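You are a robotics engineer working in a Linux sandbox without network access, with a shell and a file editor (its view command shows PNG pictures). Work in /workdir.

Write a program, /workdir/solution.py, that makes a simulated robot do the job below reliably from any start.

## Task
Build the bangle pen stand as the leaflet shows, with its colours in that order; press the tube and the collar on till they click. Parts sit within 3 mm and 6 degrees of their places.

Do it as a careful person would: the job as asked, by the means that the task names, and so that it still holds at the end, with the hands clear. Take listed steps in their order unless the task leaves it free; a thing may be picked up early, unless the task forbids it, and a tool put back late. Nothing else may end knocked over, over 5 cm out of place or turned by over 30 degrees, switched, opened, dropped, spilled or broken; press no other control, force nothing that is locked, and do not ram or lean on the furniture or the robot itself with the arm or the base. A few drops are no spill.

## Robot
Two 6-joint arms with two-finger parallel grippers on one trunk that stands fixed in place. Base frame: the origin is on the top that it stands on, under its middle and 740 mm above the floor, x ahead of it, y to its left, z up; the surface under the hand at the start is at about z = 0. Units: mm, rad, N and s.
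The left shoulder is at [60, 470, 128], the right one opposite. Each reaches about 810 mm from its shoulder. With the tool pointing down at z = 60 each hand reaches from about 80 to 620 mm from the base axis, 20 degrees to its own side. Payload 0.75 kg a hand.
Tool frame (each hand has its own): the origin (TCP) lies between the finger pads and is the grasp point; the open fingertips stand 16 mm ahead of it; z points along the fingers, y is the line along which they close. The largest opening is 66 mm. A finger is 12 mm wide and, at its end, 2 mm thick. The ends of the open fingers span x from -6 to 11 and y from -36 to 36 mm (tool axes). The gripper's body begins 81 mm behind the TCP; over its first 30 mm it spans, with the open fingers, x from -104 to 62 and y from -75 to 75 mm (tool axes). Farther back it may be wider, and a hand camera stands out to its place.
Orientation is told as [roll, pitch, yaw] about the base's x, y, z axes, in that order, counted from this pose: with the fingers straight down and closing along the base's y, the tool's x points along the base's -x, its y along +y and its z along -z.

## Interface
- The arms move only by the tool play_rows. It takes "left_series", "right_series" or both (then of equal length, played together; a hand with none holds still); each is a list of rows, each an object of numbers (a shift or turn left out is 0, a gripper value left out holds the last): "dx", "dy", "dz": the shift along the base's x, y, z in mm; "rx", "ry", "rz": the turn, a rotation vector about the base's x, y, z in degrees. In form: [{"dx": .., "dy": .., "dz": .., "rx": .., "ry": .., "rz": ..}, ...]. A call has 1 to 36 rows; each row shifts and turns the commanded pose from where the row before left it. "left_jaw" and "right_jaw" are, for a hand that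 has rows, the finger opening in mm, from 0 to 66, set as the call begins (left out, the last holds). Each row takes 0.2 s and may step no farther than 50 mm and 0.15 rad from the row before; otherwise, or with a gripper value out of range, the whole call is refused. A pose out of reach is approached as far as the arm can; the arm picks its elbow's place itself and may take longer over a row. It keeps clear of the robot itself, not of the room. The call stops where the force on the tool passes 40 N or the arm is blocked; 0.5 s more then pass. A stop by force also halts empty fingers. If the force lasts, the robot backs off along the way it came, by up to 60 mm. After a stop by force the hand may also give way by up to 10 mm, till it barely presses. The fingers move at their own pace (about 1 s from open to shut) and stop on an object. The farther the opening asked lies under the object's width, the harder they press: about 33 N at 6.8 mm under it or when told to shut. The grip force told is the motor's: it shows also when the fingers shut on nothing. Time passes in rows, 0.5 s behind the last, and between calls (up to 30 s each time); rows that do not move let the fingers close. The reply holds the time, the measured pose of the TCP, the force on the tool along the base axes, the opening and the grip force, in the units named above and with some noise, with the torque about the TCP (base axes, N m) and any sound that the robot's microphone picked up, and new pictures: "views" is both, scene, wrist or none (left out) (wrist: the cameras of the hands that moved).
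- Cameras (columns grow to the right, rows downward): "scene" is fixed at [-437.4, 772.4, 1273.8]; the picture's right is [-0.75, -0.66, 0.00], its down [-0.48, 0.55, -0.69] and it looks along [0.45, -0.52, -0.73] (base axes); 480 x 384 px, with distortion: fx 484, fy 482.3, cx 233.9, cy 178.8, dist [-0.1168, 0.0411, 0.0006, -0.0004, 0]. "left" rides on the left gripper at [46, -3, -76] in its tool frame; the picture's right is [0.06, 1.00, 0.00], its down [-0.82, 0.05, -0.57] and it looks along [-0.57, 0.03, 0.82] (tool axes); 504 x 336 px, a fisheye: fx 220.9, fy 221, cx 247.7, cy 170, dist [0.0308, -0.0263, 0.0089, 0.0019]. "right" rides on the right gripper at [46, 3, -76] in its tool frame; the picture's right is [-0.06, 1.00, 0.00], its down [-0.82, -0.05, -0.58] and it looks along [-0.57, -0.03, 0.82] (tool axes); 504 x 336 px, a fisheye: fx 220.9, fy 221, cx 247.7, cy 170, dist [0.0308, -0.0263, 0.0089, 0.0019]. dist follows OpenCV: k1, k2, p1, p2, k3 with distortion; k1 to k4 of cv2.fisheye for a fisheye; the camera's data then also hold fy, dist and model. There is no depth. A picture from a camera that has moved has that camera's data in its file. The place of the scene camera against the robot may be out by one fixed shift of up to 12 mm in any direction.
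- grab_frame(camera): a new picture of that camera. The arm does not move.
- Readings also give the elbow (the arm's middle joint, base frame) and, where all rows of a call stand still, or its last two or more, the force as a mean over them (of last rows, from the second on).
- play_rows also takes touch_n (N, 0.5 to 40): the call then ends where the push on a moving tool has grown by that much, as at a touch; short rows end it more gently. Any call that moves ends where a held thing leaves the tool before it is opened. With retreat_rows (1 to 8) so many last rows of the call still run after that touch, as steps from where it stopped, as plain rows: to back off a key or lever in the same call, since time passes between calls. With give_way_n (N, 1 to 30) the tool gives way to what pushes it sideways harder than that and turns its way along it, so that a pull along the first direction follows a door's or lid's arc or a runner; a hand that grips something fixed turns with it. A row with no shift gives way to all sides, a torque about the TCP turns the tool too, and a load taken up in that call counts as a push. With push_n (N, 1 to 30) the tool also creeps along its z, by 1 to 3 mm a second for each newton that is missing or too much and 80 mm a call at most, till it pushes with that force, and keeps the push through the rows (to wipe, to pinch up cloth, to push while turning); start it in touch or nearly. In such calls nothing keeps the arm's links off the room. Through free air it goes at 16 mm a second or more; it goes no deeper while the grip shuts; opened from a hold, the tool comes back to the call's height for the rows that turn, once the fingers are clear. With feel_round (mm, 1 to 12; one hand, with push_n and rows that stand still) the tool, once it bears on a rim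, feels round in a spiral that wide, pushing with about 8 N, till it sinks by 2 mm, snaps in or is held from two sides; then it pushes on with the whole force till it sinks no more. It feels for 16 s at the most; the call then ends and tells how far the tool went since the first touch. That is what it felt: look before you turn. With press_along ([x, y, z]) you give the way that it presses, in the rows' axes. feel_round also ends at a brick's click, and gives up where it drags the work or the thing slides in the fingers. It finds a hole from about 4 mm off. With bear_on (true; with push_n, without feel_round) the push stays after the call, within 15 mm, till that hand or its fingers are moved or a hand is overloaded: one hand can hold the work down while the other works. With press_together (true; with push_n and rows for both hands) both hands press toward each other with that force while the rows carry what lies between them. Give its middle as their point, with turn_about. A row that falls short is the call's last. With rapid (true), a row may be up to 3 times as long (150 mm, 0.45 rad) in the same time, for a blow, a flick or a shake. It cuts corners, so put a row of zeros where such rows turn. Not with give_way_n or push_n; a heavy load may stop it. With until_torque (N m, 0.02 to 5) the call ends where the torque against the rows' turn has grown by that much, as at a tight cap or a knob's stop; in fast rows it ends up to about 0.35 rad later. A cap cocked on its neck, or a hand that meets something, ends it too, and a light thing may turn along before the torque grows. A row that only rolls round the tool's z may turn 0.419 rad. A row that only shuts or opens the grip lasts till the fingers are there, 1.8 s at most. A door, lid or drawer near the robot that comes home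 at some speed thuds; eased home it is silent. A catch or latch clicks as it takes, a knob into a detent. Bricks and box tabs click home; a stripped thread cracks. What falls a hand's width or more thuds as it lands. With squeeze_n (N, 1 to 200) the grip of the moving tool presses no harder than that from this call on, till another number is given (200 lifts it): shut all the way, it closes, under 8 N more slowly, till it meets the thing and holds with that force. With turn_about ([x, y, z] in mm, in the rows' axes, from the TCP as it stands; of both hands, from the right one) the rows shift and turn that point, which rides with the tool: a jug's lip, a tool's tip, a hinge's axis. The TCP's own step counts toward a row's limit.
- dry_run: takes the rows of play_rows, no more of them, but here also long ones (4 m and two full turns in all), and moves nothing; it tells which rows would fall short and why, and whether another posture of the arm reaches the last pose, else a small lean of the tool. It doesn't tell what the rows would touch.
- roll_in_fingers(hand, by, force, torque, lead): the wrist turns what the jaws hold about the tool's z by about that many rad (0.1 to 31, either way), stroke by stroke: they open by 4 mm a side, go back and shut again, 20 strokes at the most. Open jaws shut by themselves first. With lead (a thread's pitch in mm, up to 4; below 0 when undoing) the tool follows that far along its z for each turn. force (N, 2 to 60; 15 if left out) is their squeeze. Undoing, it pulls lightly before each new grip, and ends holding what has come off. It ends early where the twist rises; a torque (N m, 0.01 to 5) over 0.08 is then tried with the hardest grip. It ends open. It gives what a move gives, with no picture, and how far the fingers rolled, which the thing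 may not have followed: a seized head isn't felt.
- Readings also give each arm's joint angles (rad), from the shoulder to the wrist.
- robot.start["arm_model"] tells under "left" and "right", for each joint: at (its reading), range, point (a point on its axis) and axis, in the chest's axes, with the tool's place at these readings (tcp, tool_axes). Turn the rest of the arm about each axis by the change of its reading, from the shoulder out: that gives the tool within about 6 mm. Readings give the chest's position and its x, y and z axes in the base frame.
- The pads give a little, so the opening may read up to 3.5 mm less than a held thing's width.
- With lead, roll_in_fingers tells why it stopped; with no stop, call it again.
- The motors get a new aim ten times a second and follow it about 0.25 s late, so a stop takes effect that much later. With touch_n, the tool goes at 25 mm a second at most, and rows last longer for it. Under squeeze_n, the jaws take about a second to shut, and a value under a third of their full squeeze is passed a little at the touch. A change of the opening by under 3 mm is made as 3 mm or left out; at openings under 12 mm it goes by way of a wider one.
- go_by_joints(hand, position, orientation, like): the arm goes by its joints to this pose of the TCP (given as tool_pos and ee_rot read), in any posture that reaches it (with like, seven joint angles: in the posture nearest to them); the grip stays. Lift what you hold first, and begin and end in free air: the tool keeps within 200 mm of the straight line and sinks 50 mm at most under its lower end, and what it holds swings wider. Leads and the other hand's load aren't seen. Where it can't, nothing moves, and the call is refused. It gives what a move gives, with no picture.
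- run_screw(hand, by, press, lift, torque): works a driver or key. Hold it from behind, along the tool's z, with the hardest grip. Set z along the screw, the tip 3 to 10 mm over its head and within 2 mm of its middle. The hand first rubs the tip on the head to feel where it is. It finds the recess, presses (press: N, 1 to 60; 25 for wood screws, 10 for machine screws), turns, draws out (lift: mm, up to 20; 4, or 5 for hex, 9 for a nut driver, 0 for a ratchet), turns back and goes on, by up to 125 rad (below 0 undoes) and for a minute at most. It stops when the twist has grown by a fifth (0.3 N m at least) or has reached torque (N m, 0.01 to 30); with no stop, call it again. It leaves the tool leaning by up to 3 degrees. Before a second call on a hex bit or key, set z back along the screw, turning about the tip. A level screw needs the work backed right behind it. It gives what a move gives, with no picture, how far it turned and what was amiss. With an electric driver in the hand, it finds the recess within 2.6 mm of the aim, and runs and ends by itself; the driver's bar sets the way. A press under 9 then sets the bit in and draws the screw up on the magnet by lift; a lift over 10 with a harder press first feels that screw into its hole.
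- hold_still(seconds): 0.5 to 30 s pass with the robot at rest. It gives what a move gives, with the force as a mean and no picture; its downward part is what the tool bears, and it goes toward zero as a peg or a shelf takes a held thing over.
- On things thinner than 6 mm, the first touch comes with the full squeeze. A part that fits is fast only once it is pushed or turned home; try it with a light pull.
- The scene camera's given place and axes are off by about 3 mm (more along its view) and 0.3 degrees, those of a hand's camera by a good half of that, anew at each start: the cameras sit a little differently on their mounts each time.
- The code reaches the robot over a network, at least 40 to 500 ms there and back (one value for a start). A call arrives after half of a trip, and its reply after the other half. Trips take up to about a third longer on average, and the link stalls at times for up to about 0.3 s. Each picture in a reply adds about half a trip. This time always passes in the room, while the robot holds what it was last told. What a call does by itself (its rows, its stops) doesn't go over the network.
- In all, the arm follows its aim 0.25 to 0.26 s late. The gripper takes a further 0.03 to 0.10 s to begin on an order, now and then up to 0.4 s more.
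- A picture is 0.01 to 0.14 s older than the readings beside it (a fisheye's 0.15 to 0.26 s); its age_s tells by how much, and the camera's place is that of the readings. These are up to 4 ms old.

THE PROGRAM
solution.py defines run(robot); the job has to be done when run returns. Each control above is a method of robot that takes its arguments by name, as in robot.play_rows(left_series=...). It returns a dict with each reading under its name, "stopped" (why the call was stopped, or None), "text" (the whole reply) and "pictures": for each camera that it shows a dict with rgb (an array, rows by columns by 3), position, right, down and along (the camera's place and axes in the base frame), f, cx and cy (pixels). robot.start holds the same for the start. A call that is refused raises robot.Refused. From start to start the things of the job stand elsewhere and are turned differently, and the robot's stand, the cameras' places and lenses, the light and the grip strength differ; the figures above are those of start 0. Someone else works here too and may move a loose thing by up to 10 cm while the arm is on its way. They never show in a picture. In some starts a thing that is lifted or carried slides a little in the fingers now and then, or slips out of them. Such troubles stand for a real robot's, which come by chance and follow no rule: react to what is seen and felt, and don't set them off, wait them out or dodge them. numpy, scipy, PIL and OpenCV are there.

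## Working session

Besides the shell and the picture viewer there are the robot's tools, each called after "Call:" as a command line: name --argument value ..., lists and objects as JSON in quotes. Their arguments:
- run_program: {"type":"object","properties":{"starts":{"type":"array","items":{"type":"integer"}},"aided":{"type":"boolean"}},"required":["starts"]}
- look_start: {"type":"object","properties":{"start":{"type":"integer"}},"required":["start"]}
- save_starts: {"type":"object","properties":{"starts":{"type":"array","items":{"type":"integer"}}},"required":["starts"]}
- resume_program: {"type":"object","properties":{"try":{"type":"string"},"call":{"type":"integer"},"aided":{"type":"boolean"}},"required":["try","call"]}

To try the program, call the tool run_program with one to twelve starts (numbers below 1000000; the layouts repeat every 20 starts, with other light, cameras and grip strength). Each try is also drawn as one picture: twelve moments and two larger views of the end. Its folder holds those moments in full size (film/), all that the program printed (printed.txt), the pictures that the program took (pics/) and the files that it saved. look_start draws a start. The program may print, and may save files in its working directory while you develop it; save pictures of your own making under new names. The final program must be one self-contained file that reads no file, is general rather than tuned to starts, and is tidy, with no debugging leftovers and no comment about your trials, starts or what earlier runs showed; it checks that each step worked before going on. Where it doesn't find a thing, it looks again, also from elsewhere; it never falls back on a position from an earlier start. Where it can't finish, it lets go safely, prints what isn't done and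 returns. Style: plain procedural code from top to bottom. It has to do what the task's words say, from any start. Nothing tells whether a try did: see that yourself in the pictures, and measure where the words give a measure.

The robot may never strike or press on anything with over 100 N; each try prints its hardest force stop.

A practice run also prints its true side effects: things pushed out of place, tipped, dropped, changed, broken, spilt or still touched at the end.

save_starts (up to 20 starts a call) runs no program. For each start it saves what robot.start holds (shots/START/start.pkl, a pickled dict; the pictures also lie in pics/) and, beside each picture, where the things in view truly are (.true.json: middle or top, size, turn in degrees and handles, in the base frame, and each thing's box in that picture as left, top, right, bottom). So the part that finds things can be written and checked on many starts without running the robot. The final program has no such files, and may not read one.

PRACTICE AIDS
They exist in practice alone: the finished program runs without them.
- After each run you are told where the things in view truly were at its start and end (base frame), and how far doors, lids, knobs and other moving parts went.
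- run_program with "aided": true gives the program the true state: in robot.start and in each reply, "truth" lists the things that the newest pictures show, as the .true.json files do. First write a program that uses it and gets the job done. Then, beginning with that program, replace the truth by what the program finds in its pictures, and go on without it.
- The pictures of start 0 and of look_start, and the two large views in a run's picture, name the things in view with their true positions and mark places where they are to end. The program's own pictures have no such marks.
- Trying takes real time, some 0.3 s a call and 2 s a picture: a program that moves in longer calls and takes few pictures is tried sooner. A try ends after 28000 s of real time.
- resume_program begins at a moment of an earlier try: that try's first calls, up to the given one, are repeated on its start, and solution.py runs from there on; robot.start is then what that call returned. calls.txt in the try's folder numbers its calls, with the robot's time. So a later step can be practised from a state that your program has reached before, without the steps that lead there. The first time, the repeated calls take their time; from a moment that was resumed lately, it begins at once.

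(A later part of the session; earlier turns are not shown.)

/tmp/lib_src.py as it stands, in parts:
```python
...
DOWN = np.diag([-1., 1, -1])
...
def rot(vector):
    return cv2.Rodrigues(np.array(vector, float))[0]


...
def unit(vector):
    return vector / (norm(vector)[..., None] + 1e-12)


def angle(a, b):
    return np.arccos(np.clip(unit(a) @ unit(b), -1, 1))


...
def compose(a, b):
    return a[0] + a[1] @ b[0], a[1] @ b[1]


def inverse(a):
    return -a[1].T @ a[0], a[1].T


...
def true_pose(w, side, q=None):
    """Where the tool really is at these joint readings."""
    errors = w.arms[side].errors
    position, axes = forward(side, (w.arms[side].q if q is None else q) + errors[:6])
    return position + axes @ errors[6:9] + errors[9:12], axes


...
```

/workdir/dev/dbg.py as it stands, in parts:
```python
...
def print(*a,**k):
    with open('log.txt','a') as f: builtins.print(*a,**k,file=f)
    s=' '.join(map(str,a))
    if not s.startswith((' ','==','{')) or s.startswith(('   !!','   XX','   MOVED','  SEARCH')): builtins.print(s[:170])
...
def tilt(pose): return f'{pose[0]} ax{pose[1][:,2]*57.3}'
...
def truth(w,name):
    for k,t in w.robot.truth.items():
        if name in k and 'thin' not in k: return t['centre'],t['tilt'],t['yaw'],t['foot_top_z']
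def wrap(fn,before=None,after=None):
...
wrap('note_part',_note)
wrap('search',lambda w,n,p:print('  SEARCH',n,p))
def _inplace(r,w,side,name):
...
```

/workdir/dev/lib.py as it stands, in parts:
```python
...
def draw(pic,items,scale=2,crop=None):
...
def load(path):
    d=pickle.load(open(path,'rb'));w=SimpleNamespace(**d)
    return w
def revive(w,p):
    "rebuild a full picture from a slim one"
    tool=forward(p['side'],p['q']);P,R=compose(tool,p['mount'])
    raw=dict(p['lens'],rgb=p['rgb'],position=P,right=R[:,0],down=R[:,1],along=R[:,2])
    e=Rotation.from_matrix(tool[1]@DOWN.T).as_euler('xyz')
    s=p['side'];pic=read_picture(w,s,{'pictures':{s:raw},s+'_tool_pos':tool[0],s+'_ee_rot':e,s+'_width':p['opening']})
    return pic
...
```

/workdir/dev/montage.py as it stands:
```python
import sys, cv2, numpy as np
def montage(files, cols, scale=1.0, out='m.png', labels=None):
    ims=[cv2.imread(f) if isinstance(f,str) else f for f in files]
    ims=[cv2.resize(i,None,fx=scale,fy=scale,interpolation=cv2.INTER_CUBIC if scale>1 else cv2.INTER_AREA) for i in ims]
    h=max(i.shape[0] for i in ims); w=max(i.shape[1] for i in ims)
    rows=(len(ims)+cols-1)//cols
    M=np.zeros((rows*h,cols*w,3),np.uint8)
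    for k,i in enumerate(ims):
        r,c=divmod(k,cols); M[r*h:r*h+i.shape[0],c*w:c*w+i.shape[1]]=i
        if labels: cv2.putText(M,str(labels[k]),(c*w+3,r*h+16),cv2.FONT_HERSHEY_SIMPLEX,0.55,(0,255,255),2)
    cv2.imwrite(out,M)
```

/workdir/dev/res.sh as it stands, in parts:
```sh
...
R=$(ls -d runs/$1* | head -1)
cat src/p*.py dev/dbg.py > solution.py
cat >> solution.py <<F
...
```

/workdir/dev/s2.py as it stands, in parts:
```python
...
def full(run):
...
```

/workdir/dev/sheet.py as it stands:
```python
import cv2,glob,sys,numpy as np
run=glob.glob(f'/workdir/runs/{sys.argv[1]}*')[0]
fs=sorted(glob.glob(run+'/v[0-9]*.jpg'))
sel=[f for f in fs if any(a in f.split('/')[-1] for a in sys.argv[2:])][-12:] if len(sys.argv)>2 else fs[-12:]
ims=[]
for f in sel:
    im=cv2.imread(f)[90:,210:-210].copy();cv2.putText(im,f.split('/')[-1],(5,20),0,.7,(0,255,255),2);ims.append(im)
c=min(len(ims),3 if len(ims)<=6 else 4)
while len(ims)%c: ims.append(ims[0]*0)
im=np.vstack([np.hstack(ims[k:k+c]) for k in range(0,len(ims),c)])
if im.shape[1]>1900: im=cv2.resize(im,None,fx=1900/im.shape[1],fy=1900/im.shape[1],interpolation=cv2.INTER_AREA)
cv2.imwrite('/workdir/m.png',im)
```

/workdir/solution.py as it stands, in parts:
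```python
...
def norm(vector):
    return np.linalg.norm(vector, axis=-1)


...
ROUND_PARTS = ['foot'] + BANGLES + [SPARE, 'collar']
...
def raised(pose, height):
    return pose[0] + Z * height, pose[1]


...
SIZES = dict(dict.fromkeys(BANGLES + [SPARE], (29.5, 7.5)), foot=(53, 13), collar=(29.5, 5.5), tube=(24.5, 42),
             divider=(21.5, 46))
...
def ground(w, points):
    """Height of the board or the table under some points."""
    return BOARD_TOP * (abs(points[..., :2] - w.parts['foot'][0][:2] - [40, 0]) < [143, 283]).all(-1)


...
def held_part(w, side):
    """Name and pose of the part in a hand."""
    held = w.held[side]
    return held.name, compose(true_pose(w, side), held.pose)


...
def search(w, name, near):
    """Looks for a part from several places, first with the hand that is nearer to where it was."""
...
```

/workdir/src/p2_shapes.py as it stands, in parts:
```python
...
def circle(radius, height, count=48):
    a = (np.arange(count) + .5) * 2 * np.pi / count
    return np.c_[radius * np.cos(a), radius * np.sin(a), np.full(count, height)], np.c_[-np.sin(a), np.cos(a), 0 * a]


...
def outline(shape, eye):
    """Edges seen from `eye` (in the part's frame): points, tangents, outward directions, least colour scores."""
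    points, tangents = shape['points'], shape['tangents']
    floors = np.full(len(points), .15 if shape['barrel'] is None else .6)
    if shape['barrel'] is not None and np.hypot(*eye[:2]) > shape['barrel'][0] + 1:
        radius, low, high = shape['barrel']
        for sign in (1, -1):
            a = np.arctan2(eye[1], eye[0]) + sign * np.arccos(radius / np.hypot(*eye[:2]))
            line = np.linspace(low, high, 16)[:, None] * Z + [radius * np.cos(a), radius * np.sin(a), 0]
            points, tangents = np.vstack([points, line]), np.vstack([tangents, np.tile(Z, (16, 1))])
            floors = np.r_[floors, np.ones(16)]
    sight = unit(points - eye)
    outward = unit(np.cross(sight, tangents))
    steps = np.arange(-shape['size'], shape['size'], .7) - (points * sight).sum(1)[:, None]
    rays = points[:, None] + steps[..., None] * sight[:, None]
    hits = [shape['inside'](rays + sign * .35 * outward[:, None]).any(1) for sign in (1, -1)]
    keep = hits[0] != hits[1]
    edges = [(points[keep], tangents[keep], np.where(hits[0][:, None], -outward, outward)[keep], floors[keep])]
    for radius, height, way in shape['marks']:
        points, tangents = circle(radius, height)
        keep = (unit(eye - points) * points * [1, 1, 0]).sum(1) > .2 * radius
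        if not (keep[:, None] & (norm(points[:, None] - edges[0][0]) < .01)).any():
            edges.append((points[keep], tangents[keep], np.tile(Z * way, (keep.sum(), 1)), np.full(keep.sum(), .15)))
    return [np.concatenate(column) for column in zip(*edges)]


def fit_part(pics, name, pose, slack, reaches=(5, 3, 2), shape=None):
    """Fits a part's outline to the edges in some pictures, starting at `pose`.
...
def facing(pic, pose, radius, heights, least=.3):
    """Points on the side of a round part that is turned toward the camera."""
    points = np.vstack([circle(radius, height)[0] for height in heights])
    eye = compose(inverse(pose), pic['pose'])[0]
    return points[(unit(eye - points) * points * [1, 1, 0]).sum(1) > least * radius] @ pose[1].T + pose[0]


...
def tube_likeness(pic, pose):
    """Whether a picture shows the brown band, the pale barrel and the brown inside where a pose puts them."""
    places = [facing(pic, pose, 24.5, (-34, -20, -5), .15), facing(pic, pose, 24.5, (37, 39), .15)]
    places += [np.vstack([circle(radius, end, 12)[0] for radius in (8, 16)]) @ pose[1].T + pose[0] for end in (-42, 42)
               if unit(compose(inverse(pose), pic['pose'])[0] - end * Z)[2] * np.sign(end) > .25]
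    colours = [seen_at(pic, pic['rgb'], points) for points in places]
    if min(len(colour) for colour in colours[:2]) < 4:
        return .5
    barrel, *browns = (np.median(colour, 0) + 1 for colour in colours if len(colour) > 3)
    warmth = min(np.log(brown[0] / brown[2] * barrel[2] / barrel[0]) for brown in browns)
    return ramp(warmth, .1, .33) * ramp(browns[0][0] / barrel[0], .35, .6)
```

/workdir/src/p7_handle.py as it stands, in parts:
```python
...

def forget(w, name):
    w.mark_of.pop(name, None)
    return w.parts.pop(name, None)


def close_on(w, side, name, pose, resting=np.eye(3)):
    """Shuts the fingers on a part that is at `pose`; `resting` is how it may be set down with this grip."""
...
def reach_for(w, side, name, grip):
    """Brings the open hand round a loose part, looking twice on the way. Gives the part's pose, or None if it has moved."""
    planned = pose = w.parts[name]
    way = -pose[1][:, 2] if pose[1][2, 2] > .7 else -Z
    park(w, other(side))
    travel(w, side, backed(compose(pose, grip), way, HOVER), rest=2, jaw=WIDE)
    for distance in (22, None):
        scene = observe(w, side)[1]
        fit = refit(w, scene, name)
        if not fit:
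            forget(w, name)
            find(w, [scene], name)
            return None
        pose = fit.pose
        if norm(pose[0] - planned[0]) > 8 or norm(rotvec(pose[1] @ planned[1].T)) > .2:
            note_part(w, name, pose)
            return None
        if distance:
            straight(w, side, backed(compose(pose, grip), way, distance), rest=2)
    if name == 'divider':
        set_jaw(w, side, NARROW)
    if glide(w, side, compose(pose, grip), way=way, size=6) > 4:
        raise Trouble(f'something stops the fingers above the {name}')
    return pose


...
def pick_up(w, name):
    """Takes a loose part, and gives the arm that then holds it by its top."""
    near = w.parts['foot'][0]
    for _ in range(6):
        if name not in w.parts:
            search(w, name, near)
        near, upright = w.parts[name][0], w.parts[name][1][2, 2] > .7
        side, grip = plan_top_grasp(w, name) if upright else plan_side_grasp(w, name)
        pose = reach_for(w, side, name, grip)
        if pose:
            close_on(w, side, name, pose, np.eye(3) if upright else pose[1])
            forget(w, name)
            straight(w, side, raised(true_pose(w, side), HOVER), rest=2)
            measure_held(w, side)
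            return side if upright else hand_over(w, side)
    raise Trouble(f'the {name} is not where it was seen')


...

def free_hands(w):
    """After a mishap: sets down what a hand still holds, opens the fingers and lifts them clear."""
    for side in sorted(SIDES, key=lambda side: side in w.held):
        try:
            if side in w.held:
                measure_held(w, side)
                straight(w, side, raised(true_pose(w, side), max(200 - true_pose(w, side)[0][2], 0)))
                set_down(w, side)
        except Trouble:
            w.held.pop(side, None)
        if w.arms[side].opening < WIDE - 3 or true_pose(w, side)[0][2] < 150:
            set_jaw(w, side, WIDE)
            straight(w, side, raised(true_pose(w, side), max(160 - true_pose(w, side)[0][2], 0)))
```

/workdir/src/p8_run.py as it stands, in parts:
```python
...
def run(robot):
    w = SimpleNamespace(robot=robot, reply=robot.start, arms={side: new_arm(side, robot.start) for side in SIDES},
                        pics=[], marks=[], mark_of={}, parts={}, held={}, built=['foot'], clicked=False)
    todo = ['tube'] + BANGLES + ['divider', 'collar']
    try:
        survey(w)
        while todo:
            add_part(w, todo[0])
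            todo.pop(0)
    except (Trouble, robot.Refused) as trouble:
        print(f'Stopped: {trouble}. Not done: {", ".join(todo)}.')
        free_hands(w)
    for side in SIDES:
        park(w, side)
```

```bash
cd /workdir && python3 - <<'E'
def sub(f,a,b,n=1):
    s=open(f).read();assert s.count(a)>=1,(f,a);open(f,'w').write(s.replace(a,b,n))
f='src/p7_handle.py'
sub(f,'''def forget(w, name):
    w.mark_of.pop(name, None)
    return w.parts.pop(name, None)
''','''def forget(w, name):
    """Drops a part from the known ones, keeping only where to look for it first."""
    w.mark_of.pop(name, None)
    if name in w.parts:
        w.last_seen[name] = w.parts.pop(name)[0]
''')
sub(f,'''    near = w.parts['foot'][0]
    for _ in range(6):
        if name not in w.parts:
            search(w, name, near)
        near, upright = w.parts[name][0], w.parts[name][1][2, 2] > .7
''','''    for _ in range(6):
        if name not in w.parts:
            search(w, name, w.last_seen.get(name, w.parts['foot'][0]))
        upright = w.parts[name][1][2, 2] > .7
''')
sub(f,'''        pose = fit.pose
        if norm(pose[0] - planned[0])''','''        pose = raised(fit.pose, max(ground(w, fit.pose[0]) + SIZES[name][1] - fit.pose[0][2], 0) * (name in ROUND_PARTS))
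        if norm(pose[0] - planned[0])''')
sub(f,'''        except Trouble:
            w.held.pop(side, None)
''','''        except Trouble:
            name, pose = held_part(w, side)
            w.last_seen[name] = pose[0]
            del w.held[side]
''')
f='src/p8_run.py'
sub(f,"            free_hands(w)\n        if is_in_place","            forget(w, name)\n            free_hands(w)\n        if is_in_place")
sub(f,"parts={}, held={}","parts={}, last_seen={}, held={}")
f='dev/dbg.py'
sub(f,"wrap('search',lambda w,n,p:print('  SEARCH',n,p))","wrap('search',lambda w,n,p:print('  SEARCH',n,p),lambda r,w,n,p:print('  SEARCH found',w.robot.n,tilt(w.parts[n]),truth(w,n) or ''))")
E
cat src/p*.py dev/dbg.py > solution.py && python3 -c "import solution"
```

```text
(no output)
```

Call:
run_program --starts '[106]' --aided true

```text
start 106: the program ran to its end; ended at 789 s after 319 calls; force stops 6, the hardest at 53 N; side effects: ps tube is still touched; picture: runs/020_start106/film.png
truly, at the start (base frame, mm): red silk bangle middle [423.0, 139.0, 20.0], turned 129.0 degrees; yellow silk bangle middle [231.0, 161.0, 20.0], turned -13.0 degrees; green silk bangle middle [353.0, -105.0, 20.0], turned -90.0 degrees; blue silk bangle middle [173.0, -151.0, 13.0], turned -25.0 degrees; pink silk bangle middle [194.0, 26.0, 17.0], turned -38.0 degrees; card divider middle [447.0, -68.0, 58.0], turned 87.0 degrees; card tube middle [468.0, 30.0, 37.0], turned 150.0 degrees; pearl collar middle [461.0, -154.0, 18.0], turned 104.0 degrees; round foot middle [303.0, 40.0, 25.0], turned -90.0 degrees; purple silk bangle middle [413.0, 240.0, 20.0], turned -90.0 degrees; cream work board middle [343.0, 40.0, 10.0], turned -90.0 degrees; pen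 stand leaflet middle [630.0, 42.0, 133.0], turned -89.0 degrees
truly, at the end (base frame, mm): red silk bangle middle [424.0, 138.0, 20.0], turned 129.0 degrees; yellow silk bangle middle [231.0, 161.0, 20.0], turned -13.0 degrees; green silk bangle middle [353.0, -105.0, 20.0], turned -90.0 degrees; blue silk bangle middle [173.0, -151.0, 13.0], turned -25.0 degrees; pink silk bangle middle [192.0, 25.0, 16.0], turned -38.0 degrees; card divider middle [447.0, -68.0, 58.0], turned 87.0 degrees; card tube middle [294.0, 351.0, 192.0], turned 139.0 degrees; pearl collar middle [461.0, -154.0, 18.0], turned 104.0 degrees; round foot middle [292.0, 351.0, 147.0], turned -54.0 degrees; purple silk bangle middle [413.0, 240.0, 20.0], turned -90.0 degrees; cream work board middle [343.0, 40.0, 10.0], turned -90.0 degrees; thin bangle middle [258.0, 720.0, 18.0], turned -90.0 degrees; bangle rest middle [258.0, 720.0, 8.0], turned -90.0 degrees
n
red: the left arm was stopped: stopped in row 13 (left hand): the force on the tool passed its limit at 46 N (the readings are from after the stop); the commanded pose is
NOT IN PLACE red 296
   !![297] stopped in row 12 (left hand): the force on the tool passed its limit at 52 N (the readings are from after the stop); the commanded pose is now the measured on
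   XX reach_for the left arm was stopped: stopped in row 12 (left hand): the force on the tool passed its limit at 52 N (the readings are from after the stop); the comman
red: the left arm was stopped: stopped in row 12 (left hand): the force on the tool passed its limit at 52 N (the readings are from after the stop); the commanded pose is
NOT IN PLACE red 301
   !![302] stopped in row 12 (left hand): the force on the tool passed its limit at 53 N (the readings are from after the stop); the commanded pose is now the measured on
   XX reach_for the left arm was stopped: stopped in row 12 (left hand): the force on the tool passed its limit at 53 N (the readings are from after the stop); the comman
red: the left arm was stopped: stopped in row 12 (left hand): the force on the tool passed its limit at 53 N (the readings are from after the stop); the commanded pose is
NOT IN PLACE red 306
   !![307] stopped in row 12 (left hand): the force on the tool passed its limit at 52 N (the readings are from after the stop); the commanded pose is now the measured on
   XX reach_for the left arm was stopped: stopped in row 12 (left hand): the force on the tool passed its limit at 52 N (the readings are from after the stop); the comman
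red: the left arm was stopped: stopped in row 12 (left hand): the force on the tool passed its limit at 52 N (the readings are from after the stop); the commanded pose is
NOT IN PLACE red 311
   !![312] stopped in row 12 (left hand): the force on the tool passed its limit at 52 N (the readings are from after the stop); the commanded pose is now the measured on
   XX reach_for the left arm was stopped: stopped in row 12 (left hand): the force on the tool passed its limit at 52 N (the readings are from after the stop); the comman
red: the left arm was stopped: stopped in row 12 (left hand): the force on the tool passed its limit at 52 N (the readings are from after the stop); the commanded pose is
NOT IN PLACE red 316
   XX add_part the red is not in its place
Stopped: the red is not in its place. Not done: red, yellow, green, blue, pink, divider, collar.
END calls 319 t 788.9 built 2
```

```bash
cd /workdir; grep -h "inplace\|press\|MOVED" runs/020*/log.txt | cut -c1-220
```

```text
  [100] inplace tube False [ 0.2 -0.1 72.6] [3.3 1.2 0.2] m0.19 v0.99 ([220.0, 64.0, 42.0], 102, 145.0, [9.0, 75.0]) ([303.0, 40.0, 25.0], 0, -90.0, [12.0, 38.0])
  [208] inplace tube False [ 0.9 -1.9 74.3] [ 3.1  2.  -0.4] m0.13 v0.99 ([381.0, -7.0, 43.0], 101, 61.0, [7.0, 79.0]) ([303.0, 39.0, 25.0], 0, -90.0, [12.0, 38.0])
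  [274] inplace tube True [-0.2 -1.7 67.7] [-0.1 -0.5  0.3] m0.77 v0.99 ([302.0, 39.0, 71.0], 0, 105.0, [29.0, 113.0]) ([302.0, 39.0, 25.0], 0, -90.0, [12.0, 38.0])
== checkpoint press_tube call 274 t 666.3
   press 8 [285] tcp [309.8  36.  109.3] lag [-0.1 -1.2  2.2] F [2.4, -5.1, 12.1] w 21.6 0.2
  [291] inplace red False [0.0, 0.0, 0.0, 0.0, 0.0] ([423.0, 139.0, 20.0], 0, 129.0, [12.0, 27.0]) ([271.0, 97.0, 84.0], 4, -90.0, [67.0, 101.0])
  [296] inplace red False [0.0, 0.0, 0.0, 0.0, 0.0] ([423.0, 139.0, 20.0], 0, 129.0, [12.0, 27.0]) ([271.0, 98.0, 78.0], 3, -90.0, [62.0, 94.0])
  [301] inplace red False [0.0, 0.0, 0.0, 0.0, 0.0] ([424.0, 138.0, 20.0], 0, 129.0, [12.0, 27.0]) ([269.0, 102.0, 73.0], 1, -90.0, [59.0, 87.0])
  [306] inplace red False [0.0, 0.0, 0.0, 0.0, 0.0] ([424.0, 138.0, 20.0], 0, 129.0, [12.0, 27.0]) ([270.0, 103.0, 71.0], 0, -90.0, [57.0, 84.0])
  [311] inplace red False [0.0, 0.0, 0.0, 0.0, 0.0] ([424.0, 138.0, 20.0], 0, 129.0, [12.0, 27.0]) ([266.0, 104.0, 74.0], 1, -91.0, [60.0, 88.0])
  [316] inplace red False [0.0, 0.0, 0.0, 0.0, 0.0] ([424.0, 138.0, 20.0], 0, 129.0, [12.0, 27.0]) ([266.0, 102.0, 71.0], 1, -91.0, [56.0, 85.0])
```

```bash
cd /workdir && grep -v "glide\|axis" runs/020*/log.txt | cut -c1-230 | head -75
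```

```text
{'foot': array([311.5,  37.5,  24.9]), 'red': array([433.3, 135.2,  19.6]), 'yellow': array([240.7, 159.9,  17.2]), 'green': array([ 360.4, -108. ,   19.5]), 'blue': array([ 180. , -151.9,   11.1]), 'pink': array([202.5,  24.8,  1
== checkpoint tube call 17 t 80.1
  SEARCH tube [311.5  37.5  24.9]
  SEARCH found 45 [478.9  25.9  36.2] ax[ 40.3 -40.7   0.5] ([468.0, 30.0, 37.0], 90, 150.0, [12.0, 61.0])
  reach left tube lean 105
  [47] refit tube ('[477.5  26.7  37.9] ax[ 40.3 -40.7   0.4]', array([-1.4,  0.8,  1.7]), 0.92, 0.99) ([468.0, 30.0, 37.0], 90, 150.0, [12.0, 61.0])
  [49] refit tube ('[477.  27.  38.] ax[ 40.3 -40.7   0.2]', array([-1.9,  1.2,  1.8]), 0.92, 0.99) ([468.0, 30.0, 37.0], 90, 150.0, [12.0, 61.0])
   closed [55] tcp [464.6  38.9  41.7] lag [ -2.1   3.5 -10.6] F [-2.2, 1.7, 2.8] w 47.2 5.1
  [57] held l tube [-16.1   1.6   7.6] ax[-55.4  -1.1  14.7] m0.89 v0.82 | rel [166.7 -12.   94.4] ax[ 39.5 -41.5   0.9] w 47.2 ([470.0, 29.0, 93.0], 89, 134.0, [68.0, 118.0])
  [59] held l tube [-15.8   1.4   6.8] ax[-55.4  -1.1  14.7] m0.93 v0.81 | rel [-94.  -37.1 130. ] ax[ 27.7 -48.   14.6] w 47.2 ([210.0, 2.0, 131.0], 75, 72.0, [91.0, 171.0])
   closed [68] tcp [235.4 -27.  139. ] lag [ 1.5 -3.2 -9. ] F [0.9, -1.3, 1.2] w 48.4 6.9
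  [71] held r tube [ 2.6  0.  32.6] ax[  8.8   0.  -56.6] m0.68 v0.82 | rel [-91.1 -36.9 129.7] ax[ 14.3 -50.6  22.9] w 48.4 ([210.0, 4.0, 129.0], 73, 78.0, [87.0, 170.0])
== checkpoint put_tube call 72 t 239.3
  [75] held r tube [ 2.8 -0.3 31.7] ax[  8.2   1.6 -56.7] m0.76 v0.83 | rel [ -2.9   0.3 100.3] ax[ 2.7 -0.1 57.2] w 48.4 ([299.0, 41.0, 97.0], 17, 53.0, [49.0, 145.0])
  [78] held r tube [ 2.6 -0.4 31.7] ax[  8.1   2.2 -56.7] m0.78 v0.83 | rel [ 1.9 -0.7 90.4] ax[ 3.2  0.7 57.2] w 48.4 ([304.0, 40.0, 87.0], 16, 53.0, [39.0, 135.0])
  [82] held r tube [ 2.4 -0.1 31.4] ax[  8.    1.7 -56.7] m0.72 v0.82 | rel [ 1.7  0.6 88.2] ax[ 2.4 -1.  57.2] w 48.0 ([304.0, 42.0, 85.0], 16, 53.0, [36.0, 133.0])
  [84] held r tube [ 2.5 -0.3 31. ] ax[  8.2   1.9 -56.7] m0.80 v0.83 | rel [  2.8   1.6 100.5] ax[ 2.3 -1.1 57.2] w 48.0 ([306.0, 43.0, 97.0], 16, 53.0, [48.0, 146.0])
  [89] held r tube [ 3.  -0.2 29.6] ax[  8.2   0.7 -56.7] m0.74 v0.83 | rel [ 3.4  0.4 87.8] ax[ 2.5 -1.4 57.2] w 48.0 ([306.0, 41.0, 85.0], 17, 52.0, [37.0, 133.0])
   !![94] stopped in row 5 (right hand): the held thing left the tool; the commanded pose is now the measured one | stopped in row 5 (right hand): the held thing left the tool; the commanded pose is now the measured one
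   XX measure_held the tube is not in the hand
tube: the tube is not in the hand
   XX measure_held the tube is not in the hand
  [100] inplace tube False [ 0.2 -0.1 72.6] [3.3 1.2 0.2] m0.19 v0.99 ([220.0, 64.0, 42.0], 102, 145.0, [9.0, 75.0]) ([303.0, 40.0, 25.0], 0, -90.0, [12.0, 38.0])
NOT IN PLACE tube 100
  SEARCH tube [315.7  32.1  61.6]
  SEARCH found 107 [228.5  62.8  37.1] ax[-42.5  36.5 -12.3] ([220.0, 64.0, 42.0], 102, 145.0, [9.0, 75.0])
  reach left tube lean 87
  [109] refit tube ('[229.3  63.5  39.2] ax[-42.5  36.6 -11.9]', array([0.8, 0.7, 2. ]), 0.85, 0.85) ([220.0, 64.0, 42.0], 102, 145.0, [9.0, 75.0])
  [111] refit tube ('[229.6  63.5  39.3] ax[-42.4  36.6 -12.3]', array([1. , 0.7, 2.1]), 0.89, 0.99) ([220.0, 64.0, 42.0], 102, 145.0, [9.0, 75.0])
   closed [117] tcp [233.9  59.6  47.5] lag [ -2.5   4.9 -10.3] F [-1.6, 2.9, 1.4] w 47.2 5.7
  [119] held l tube [7.6 2.  4.4] ax[57.3 -0.2 -2.1] m0.71 v0.88 | rel [-81.8  25.4  92.7] ax[-42.7  36.  -12.5] w 47.2 ([222.0, 64.0, 94.0], 103, 135.0, [60.0, 128.0])
  [121] held l tube [6.3 2.1 4.6] ax[57.3 -0.1 -2.3] m0.86 v0.87 | rel [ 29.5 -34.3 125.4] ax[-16.7 -27.7  47.3] w 47.2 ([336.0, 5.0, 126.0], 35, 31.0, [73.0, 179.0])
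   closed [133] tcp [333.   -9.7 147.2] lag [ 0.7 -1.9  3.2] F [-4.3, -6.6, -0.4] w 48.0 5.9
  [136] held r tube [-0.7  3.5 31.9] ax[ 10.4  -8.7 -55.7] m0.67 v0.82 | rel [ 21.9 -27.4 122.1] ax[  6.4 -39.4  41.1] w 48.0 ([336.0, 6.0, 122.0], 35, 31.0, [69.0, 175.0])
== checkpoint put_tube call 137 t 380.6
  [139] held r tube [-0.2  4.1 32.5] ax[ 10.2  -8.6 -55.7] m0.63 v0.81 | rel [ -0.7   2.2 113.8] ax[ 0.3  0.7 57.3] w 48.0 ([313.0, 40.0, 121.0], 26, 54.0, [69.0, 172.0])
  [150] held r tube [-0.6  3.9 32.6] ax[ 10.1  -8.6 -55.7] m0.63 v0.83 | rel [ 0.5  1.6 90. ] ax[-0.  -0.8 57.3] w 48.0 ([314.0, 39.0, 97.0], 25, 54.0, [45.0, 148.0])
  [155] held r tube [-0.6  4.  32.4] ax[ 10.   -8.9 -55.7] m0.69 v0.83 | rel [ 1.   0.3 79.3] ax[-0.1 -1.  57.3] w 48.0 ([314.0, 37.0, 86.0], 25, 54.0, [35.0, 138.0])
  [157] held r tube [ 0.   3.8 31.8] ax[  9.8  -8.9 -55.7] m0.59 v0.81 | rel [  1.7   3.3 108.8] ax[ 0.3 -0.6 57.3] w 48.0 ([315.0, 40.0, 115.0], 25, 54.0, [64.0, 166.0])
  [164] held r tube [-0.5  4.  32.4] ax[  9.3  -8.7 -55.9] m0.67 v0.83 | rel [ 1.1  2.3 89.6] ax[ 0.2 -0.6 57.3] w 48.0 ([314.0, 39.0, 96.0], 24, 54.0, [45.0, 147.0])
  [169] held r tube [-0.5  4.5 31.3] ax[ 10.5  -9.2 -55.6] m0.67 v0.82 | rel [ 0.6 -1.4 80.3] ax[ 0.8 -1.4 57.3] w 48.0 ([314.0, 36.0, 86.0], 24, 55.0, [35.0, 137.0])
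  [171] held r tube [-0.6  4.1 31.8] ax[ 10.6  -9.2 -55.6] m0.64 v0.81 | rel [  0.9   2.1 108.4] ax[ 1.1 -1.7 57.3] w 48.0 ([314.0, 39.0, 114.0], 23, 54.0, [63.0, 166.0])
  [178] held r tube [-1.   4.1 32. ] ax[ 11.1  -9.3 -55.4] m0.68 v0.81 | rel [ 1.5 -1.4 86.7] ax[ 2.  -1.5 57.2] w 48.0 ([315.0, 35.0, 93.0], 23, 54.0, [42.0, 144.0])
  [183] held r tube [-0.6  4.5 31.3] ax[ 10.5  -9.4 -55.5] m0.58 v0.81 | rel [ 1.6 -2.  79.8] ax[ 1.3 -2.2 57.2] w 48.0 ([315.0, 35.0, 86.0], 22, 55.0, [35.0, 137.0])
  [185] held r tube [-0.3  4.  30.9] ax[ 10.3  -9.3 -55.6] m0.63 v0.80 | rel [  1.8   3.4 123.8] ax[ 0.8 -3.9 57.2] w 48.0 ([315.0, 40.0, 129.0], 22, 55.0, [78.0, 181.0])
  [193] held r tube [-0.6  4.2 31.8] ax[ 10.4  -9.4 -55.6] m0.64 v0.81 | rel [ 0.9 -2.3 86.2] ax[ 1.6 -3.  57.2] w 48.0 ([314.0, 34.0, 92.0], 22, 55.0, [42.0, 143.0])
  [199] held r tube [-6.6  1.8 33.5] ax[ 12.7  -4.1 -55.7] m0.56 v0.79 | rel [ 0.5  3.  75.5] ax[-0.8 -9.7 56.5] w 48.0 ([315.0, 33.0, 86.0], 20, 55.0, [35.0, 136.0])
  [208] inplace tube False [ 0.9 -1.9 74.3] [ 3.1  2.  -0.4] m0.13 v0.99 ([381.0, -7.0, 43.0], 101, 61.0, [7.0, 79.0]) ([303.0, 39.0, 25.0], 0, -90.0, [12.0, 38.0])
NOT IN PLACE tube 208
  SEARCH tube [228.5  62.8  37.1]
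  SEARCH found 227 [390.5 -16.4  36.1] ax[-53.4  20.7   0.9] ([381.0, -7.0, 43.0], 101, 61.0, [7.0, 79.0])
  reach right tube lean 89
  [230] refit tube None ([381.0, -7.0, 43.0], 101, 61.0, [7.0, 79.0])
  reach right tube lean 97
  [232] refit tube ('[390.1 -11.   41.2] ax[ 50.5 -25.8  -8. ]', array([-0.5, -1.2,  0.2]), 0.8, 0.99) ([381.0, -7.0, 43.0], 101, 61.0, [7.0, 79.0])
  [234] refit tube ('[390.3 -10.5  42.4] ax[ 49.9 -26.5  -9.6]', array([-0.3, -0.8,  1.4]), 0.69, 0.99) ([381.0, -7.0, 43.0], 101, 61.0, [7.0, 79.0])
   closed [242] tcp [378.7  -4.6  49.4] lag [0.4 1.3 1.6] F [2.2, 3.8, 2.6] w 47.2 6.1
  [244] held r tube [-13.2   0.2   5.7] ax[-56.8  -1.1   7.8] m0.86 v0.87 | rel [ 78.3 -44.8 101.1] ax[ 50.  -26.3  -9.8] w 47.2 ([382.0, -4.0, 101.0], 100, 61.0, [65.0, 137.0])
  [246] held r tube [-12.8  -0.5   5.9] ax[-56.7  -0.9   8.1] m0.92 v0.87 | rel [ 24.7 -41.4 125.3] ax[27.2 48.8 12.9] w 47.2 ([329.0, -2.0, 125.0], 77, 153.0, [89.0, 161.0])
   closed [255] tcp [353.4  25.9 129.4] lag [ -1.4   3.6 -11.2] F [-3.9, 3.1, 0.6] w 48.0 5.7
  [258] held l tube [ 3.1  1.5 36.9] ax[ -2.4  -0.8 -57.2] m0.65 v0.81 | rel [ 24.2 -43.4 121.2] ax[24.8 50.2 12.2] w 48.0 ([328.0, -3.0, 122.0], 77, 153.0, [85.0, 158.0])
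== checkpoint put_tube call 259 t 636.2
  [261] held l tube [ 4.8  2.8 37.6] ax[ -4.   -2.3 -57.1] m0.94 v0.81 | rel [-1.5  3.6 98.8] ax[-0.2 -2.4 57.2] w 48.0 ([302.0, 43.0, 100.0], 3, 103.0, [57.0, 143.0])
  [265] held l tube [ 5.6  2.5 38.5] ax[ -6.3  -1.7 -56.9] m0.91 v0.82 | rel [-1.5 -1.6 79.9] ax[ 2.1 -5.3 57. ] w 47.6 ([302.0, 38.0, 82.0], 6, 104.0, [37.0, 127.0])
  [269] held l tube [ 5.8  1.9 37.7] ax[ -6.   -1.2 -57. ] m0.86 v0.81 | rel [ 0.6 -4.3 71. ] ax[ 2.6 -5.2 57. ] w 47.6 ([304.0, 35.0, 73.0], 6, 104.0, [27.0, 118.0])
  [274] inplace tube True [-0.2 -1.7 67.7] [-0.1 -0.5  0.3] m0.77 v0.99 ([302.0, 39.0, 71.0], 0, 105.0, [29.0, 113.0]) ([302.0, 39.0, 25.0], 0, -90.0, [12.0, 38.0])
== checkpoint press_tube call 274 t 666.3
   !![285] None | heard: snap
   press 8 [285] tcp [309.8  36.  109.3] lag [-0.1 -1.2  2.2] F [2.4, -5.1, 12.1] w 21.6 0.2
== checkpoint red call 286 t 685.5
  reach left red lean 0
   !![287] stopped in row 10 (left hand): the force on the tool passed its limit at 47 N (the readings are from after the stop); the commanded pose is now the measured one | stopped in row 10 (left hand): the force on the tool pas
   XX reach_for the left arm was stopped: stopped in row 10 (left hand): the force on the tool passed its limit at 47 N (the readings are from after the stop); the commanded pose is now the measured one
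red: the left arm was stopped: stopped in row 10 (left hand): the force on the tool passed its limit at 47 N (the readings are from after the stop); the commanded pose is now the measured one
  [291] inplace red False [0.0, 0.0, 0.0, 0.0, 0.0] ([423.0, 139.0, 20.0], 0, 129.0, [12.0, 27.0]) ([271.0, 97.0, 84.0], 4, -90.0, [67.0, 101.0])
```

View /workdir/runs/020_start106/film.png

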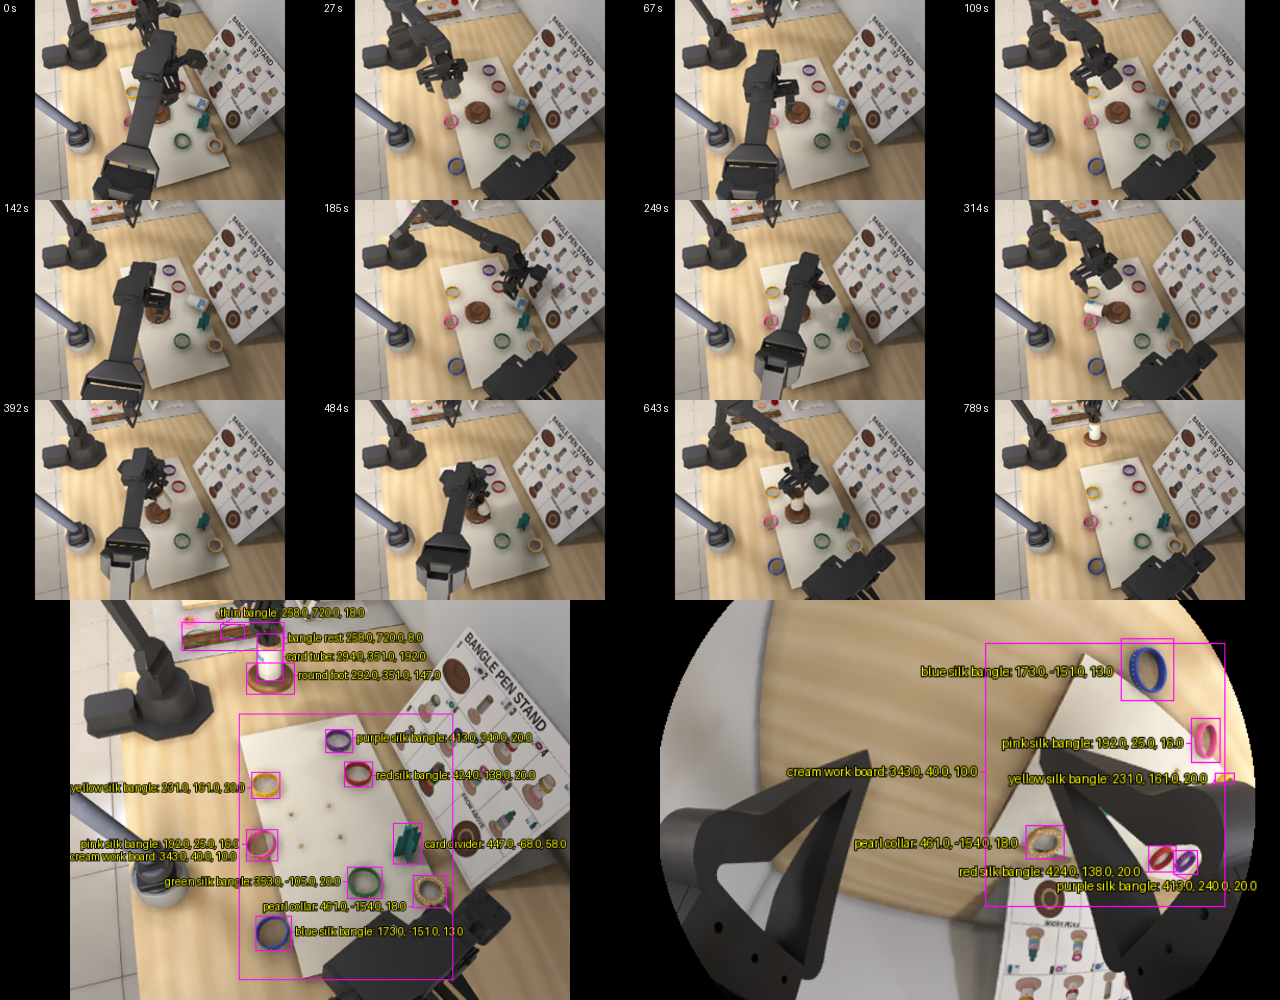

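```bash
cd /workdir && python3 dev/sheet.py 020 v059 v071 v075 v089 v136 v139 v258 v261
```

```text
(no output)
```

View /workdir/m.png

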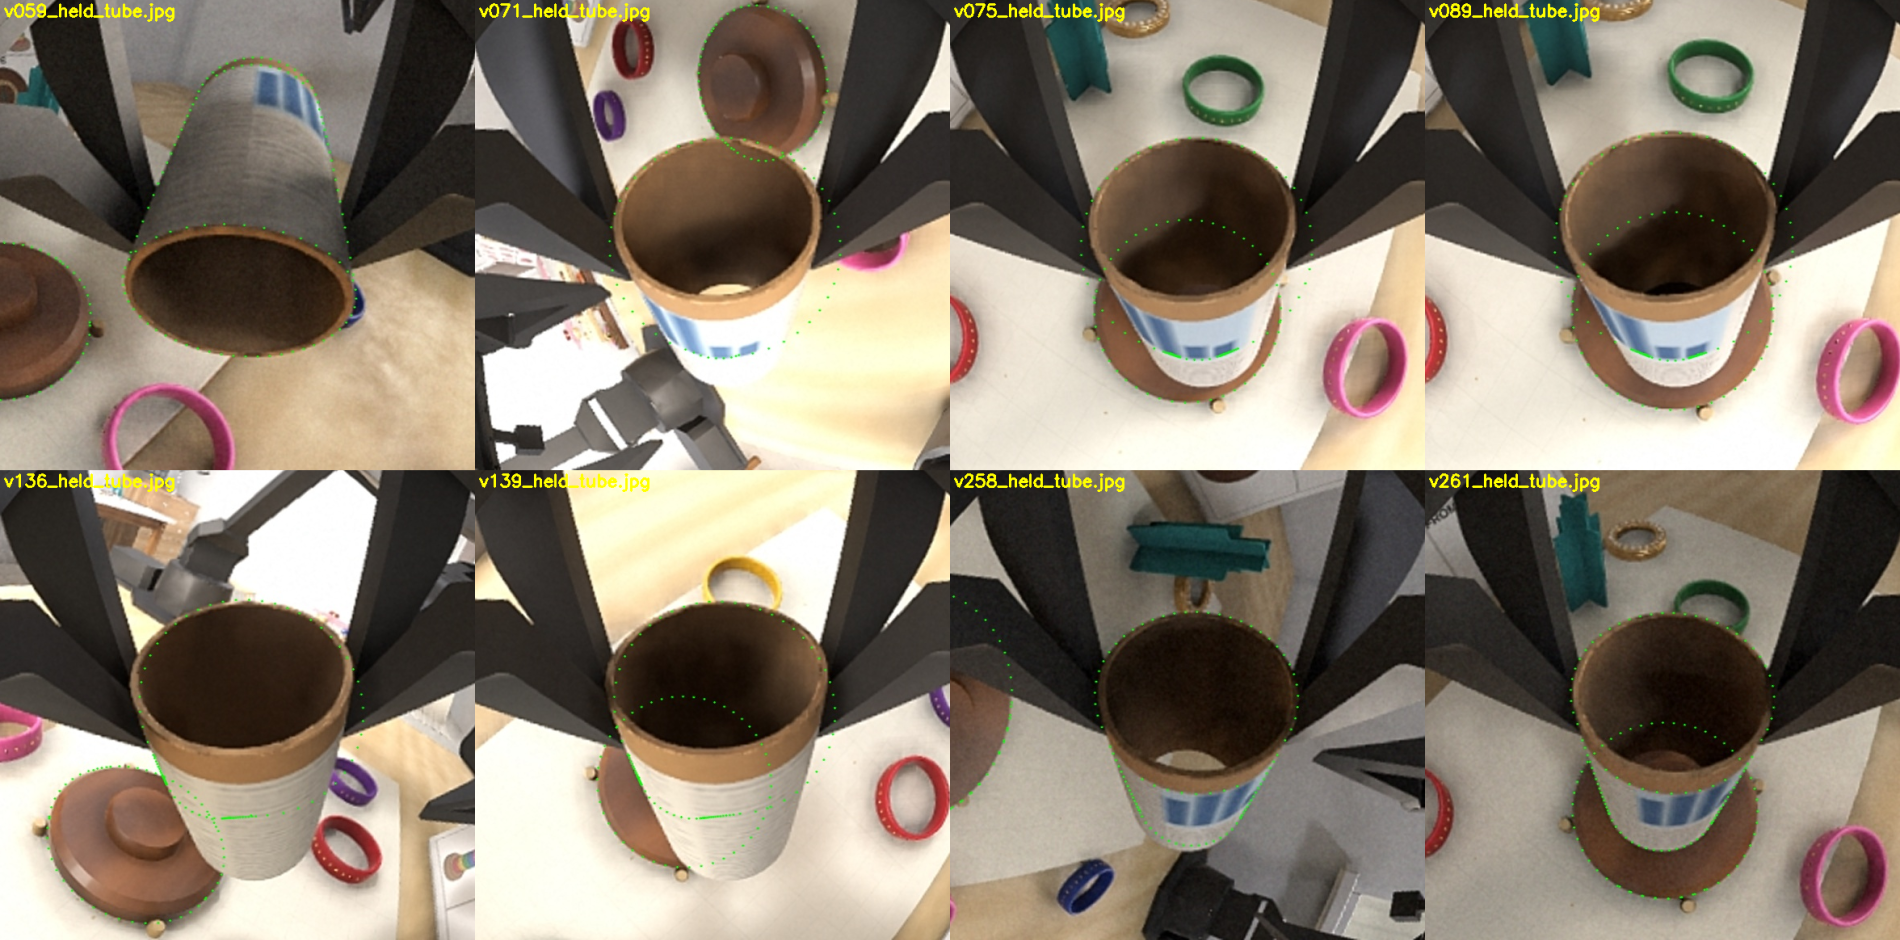

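```bash
cd /workdir && python3 - <<'E'
def sub(f,a,b,n=1):
    s=open(f).read();assert s.count(a)>=1,(f,a);open(f,'w').write(s.replace(a,b,n))
f='src/p2_shapes.py'
sub(f,'''        radius, low, high = shape['barrel']
        for sign in (1, -1):
            a = np.arctan2(eye[1], eye[0]) + sign * np.arccos(radius / np.hypot(*eye[:2]))
            line = np.linspace(low, high, 16)[:, None] * Z + [radius * np.cos(a), radius * np.sin(a), 0]
            points, tangents = np.vstack([points, line]), np.vstack([tangents, np.tile(Z, (16, 1))])
            floors = np.r_[floors, np.ones(16)]
''','''        radius, low, high = shape['barrel']
        count = int(min(16, 2 + 36 * np.sqrt(eye[:2] @ eye[:2] - radius ** 2) / norm(eye)))
        for sign in (1, -1):
            a = np.arctan2(eye[1], eye[0]) + sign * np.arccos(radius / np.hypot(*eye[:2]))
            line = np.linspace(low, high, count)[:, None] * Z + [radius * np.cos(a), radius * np.sin(a), 0]
            points, tangents = np.vstack([points, line]), np.vstack([tangents, np.tile(Z, (count, 1))])
            floors = np.r_[floors, np.ones(count)]
''')
sub(f,'''        keep = (unit(eye - points) * points * [1, 1, 0]).sum(1) > .2 * radius
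        if not (keep[:, None] & (norm(points[:, None] - edges[0][0]) < .01)).any():
            edges.append((points[keep], tangents[keep], np.tile(Z * way, (keep.sum(), 1)), np.full(keep.sum(), .15)))
''','''        keep = (unit(eye - points) * points * [1, 1, 0]).sum(1) > .03 * radius
        if not (keep[:, None] & (norm(points[:, None] - edges[0][0]) < .01)).any():
            edges.append((points[keep], tangents[keep], np.tile(Z * way, (keep.sum(), 1)), np.full(keep.sum(), .15)))
    if shape['barrel'] is not None and 60 < eye[2] < 180:
        points, tangents = circle(22.5, 42)
        keep = points @ unit(eye * [1, 1, 0]) > 0
        edges.append((points[keep], tangents[keep], points[keep] * [1, 1, 0] / 22.5, np.full(keep.sum(), .6)))
''')
sub(f,"places = [facing(pic, pose, 24.5, (-34, -20, -5), .15), facing(pic, pose, 24.5, (37, 39), .15)]","places = [facing(pic, pose, 24.5, (-34, -20, -5), .05), facing(pic, pose, 24.5, (37, 39), .05)]")
E
cat > dev/h1.py <<'E'
from lib import *
run=glob.glob(f'/workdir/runs/{sys.argv[1]}*')[0]
w=load(run+'/log.pkl');np.set_printoptions(precision=1)
off=max(n[2] for n in w.notes)-len(w.pics)+1 if 0 else 0
ims=[]
for n in w.notes:
    if n[3]!='tube' or n[4][1][2,2]>-.7: continue
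    p=revive(w,w.pics[n[2]]);tool=true_pose(w,p['side'],p['q'])
    view=dict(p,pose=compose(inverse(tool),p['pose']))
    res=[]
    for pitch in (0,-.2,.2,-.4,.4):
        g=compose((np.array([0,0,10.]),rot(Y*pitch)),(np.array([0,0,25.]),DOWN))
        f=fit_part([view],'tube',g,[4,1,4,.06,.15,.1],(8,5,3,2));res.append((f.match,f))
    old=fit_part([view],'tube',n[4],[4,1,4,.06,.15,.1],(8,5,3,2))
    b=max(res,key=lambda r:r[0])[1];P=compose(tool,b.pose)
    print(n[1],p['side'][0],np.array([r[0] for r in res])*100,'old %.2f'%old.match,b.pose[0],b.pose[1][:,2]*57.3,'like %.2f'%tube_likeness(view,b.pose),'|',P[0],'%.0f'%np.degrees(angle(P[1][:,2],Z)),n[6][:2])
    if n[1] in (71,75,136,139,199,258): ims.append(draw(p,[('tube',P)])[90:,210:-210])
cv2.imwrite('/workdir/m.png',np.vstack([np.hstack(ims[k:k+3]) for k in range(0,len(ims),3)]))
E
cd dev && python3 h1.py 020
```

```text
71 r [48.7 43.1 38.6 40.8 15.8] old 0.45 [-3.   1.9 40.7] [  2.2  -1.4 -57.2] like 1.00 | [223.    9.6 125.1] 71 ([210.0, 4.0, 129.0], 73)
75 r [46.4 42.9 62.1 44.5 31.6] old 0.55 [ 6.  -2.  34.6] [ -8.3   4.6 -56.5] like 1.00 | [305.4  40.5  97.8] 19 ([299.0, 41.0, 97.0], 17)
78 r [34.7 42.1 97.9 52.4 34.2] old 0.55 [ 3.4 -0.8 35.9] [ -6.2   3.2 -56.9] like 1.00 | [312.4  38.2  86.3] 16 ([304.0, 40.0, 87.0], 16)
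82 r [59.1 41.2 98.8 41.2 28.7] old 0.52 [ 3.4 -0.3 34.9] [ -5.2   1.7 -57. ] like 1.00 | [312.4  39.8  84.9] 15 ([304.0, 42.0, 85.0], 16)
84 r [49.4 48.7 26.6 45.8 21.7] old 0.56 [-2.2  0.7 38.1] [  1.4  -1.3 -57.3] like 1.00 | [317.1  37.3  92.6] 9 ([306.0, 43.0, 97.0], 16)
89 r [38.1 40.6 97.4 48.5 27.5] old 0.51 [ 4.1 -0.4 32.6] [ -5.6   2.4 -57. ] like 1.00 | [314.   39.5  85. ] 17 ([306.0, 41.0, 85.0], 17)
136 r [41.9 38.3 51.  29.3 38.2] old 0.39 [ 8.6 -1.1 30.1] [-11.9   1.6 -56. ] like 1.00 | [342.9   4.9 121.4] 35 ([336.0, 6.0, 122.0], 35)
139 r [38.1 38.6 56.2 41.7 54. ] old 0.41 [ 7.1  0.6 31.7] [ -9.6   0.4 -56.5] like 1.00 | [318.9  37.8 116.6] 22 ([313.0, 40.0, 121.0], 26)
150 r [31.9 40.4 56.2 28.6 39.1] old 0.37 [ 7.6 -0.3 31.2] [-10.6   0.8 -56.3] like 1.00 | [320.9  36.8  93.7] 23 ([314.0, 39.0, 97.0], 25)
155 r [40.6 26.5 87.6 28.3 41.9] old 0.43 [10.  -0.8 28.6] [-13.1   1.1 -55.8] like 1.00 | [323.   34.5  85.8] 25 ([314.0, 37.0, 86.0], 25)
157 r [39.9 37.5 46.4 28.2 54. ] old 0.40 [ 6.2 -1.  32.7] [-18.9   0.8 -54.1] like 0.00 | [321.6  40.6 109.9] 30 ([315.0, 40.0, 115.0], 25)
164 r [39.2 35.  89.6 31.2 45.3] old 0.40 [10.  -0.7 28.7] [-13.1   1.2 -55.8] like 1.00 | [323.   36.6  95.7] 24 ([314.0, 39.0, 96.0], 24)
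169 r [46.8 41.4 32.3 34.8 42.7] old 0.39 [ 0.7  0.2 35.2] [ -1.9  -0.1 -57.3] like 1.00 | [317.1  39.   77.7] 15 ([314.0, 36.0, 86.0], 24)
171 r [41.9 31.1 90.1 40.5 35.4] old 0.43 [ 9.7 -0.6 28.8] [-12.2   1.  -56. ] like 1.00 | [322.7  36.5 113.8] 24 ([314.0, 39.0, 114.0], 23)
178 r [41.7 33.4 92.6 45.  27.6] old 0.41 [ 9.5 -0.7 28.7] [-12.1   1.1 -56. ] like 1.00 | [323.6  33.   92.4] 23 ([315.0, 35.0, 93.0], 23)
183 r [35.9 44.9 61.4 32.4 35.2] old 0.38 [ 9.2 -0.2 30.6] [-12.5  -0.2 -55.9] like 1.00 | [323.5  32.9  82.9] 23 ([315.0, 35.0, 86.0], 22)
185 r [39.1 37.  89.6 37.3 43.1] old 0.44 [10.1 -0.5 27.8] [-11.8  -0.1 -56.1] like 1.00 | [323.5  37.4 129.2] 22 ([315.0, 40.0, 129.0], 22)
193 r [32.2 29.  88.6 41.2 45.6] old 0.39 [ 9.7 -0.3 28.2] [-11.8  -0.1 -56.1] like 1.00 | [322.6  31.8  92. ] 22 ([314.0, 34.0, 92.0], 22)
199 r [34.8 33.4 88.9 37.6 30.6] old 0.33 [ 9.6 -0.3 25.7] [-10.1  -0.6 -56.4] like 1.00 | [323.9  30.9  85.5] 20 ([315.0, 33.0, 86.0], 20)
258 l [54.9 36.1 57.9 51.  20.4] old 0.94 [ 1.1  2.3 40.7] [ -8.6  -2.3 -56.6] like 0.00 | [336.   -9.6 118.9] 79 ([328.0, -3.0, 122.0], 77)
261 l [46.  42.4 42.  67.7 29.6] old 0.94 [-22.5   0.7  32.2] [ 37.4   1.3 -43.4] like 0.50 | [321.6  16.7 105. ] 43 ([302.0, 43.0, 100.0], 3)
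265 l [37.4 33.5 47.8 44.3 27.6] old 0.94 [ 1.9  1.5 43.4] [-11.7  -3.2 -56. ] like 0.00 | [311.3  32.3  75. ] 11 ([302.0, 38.0, 82.0], 6)
269 l [44.9 34.9 41.1 43.2 26.5] old 0.93 [-0.1 -0.  33.8] [  2.1   0.7 -57.3] like 1.00 | [313.8  27.3  74.9] 3 ([304.0, 35.0, 73.0], 6)
```

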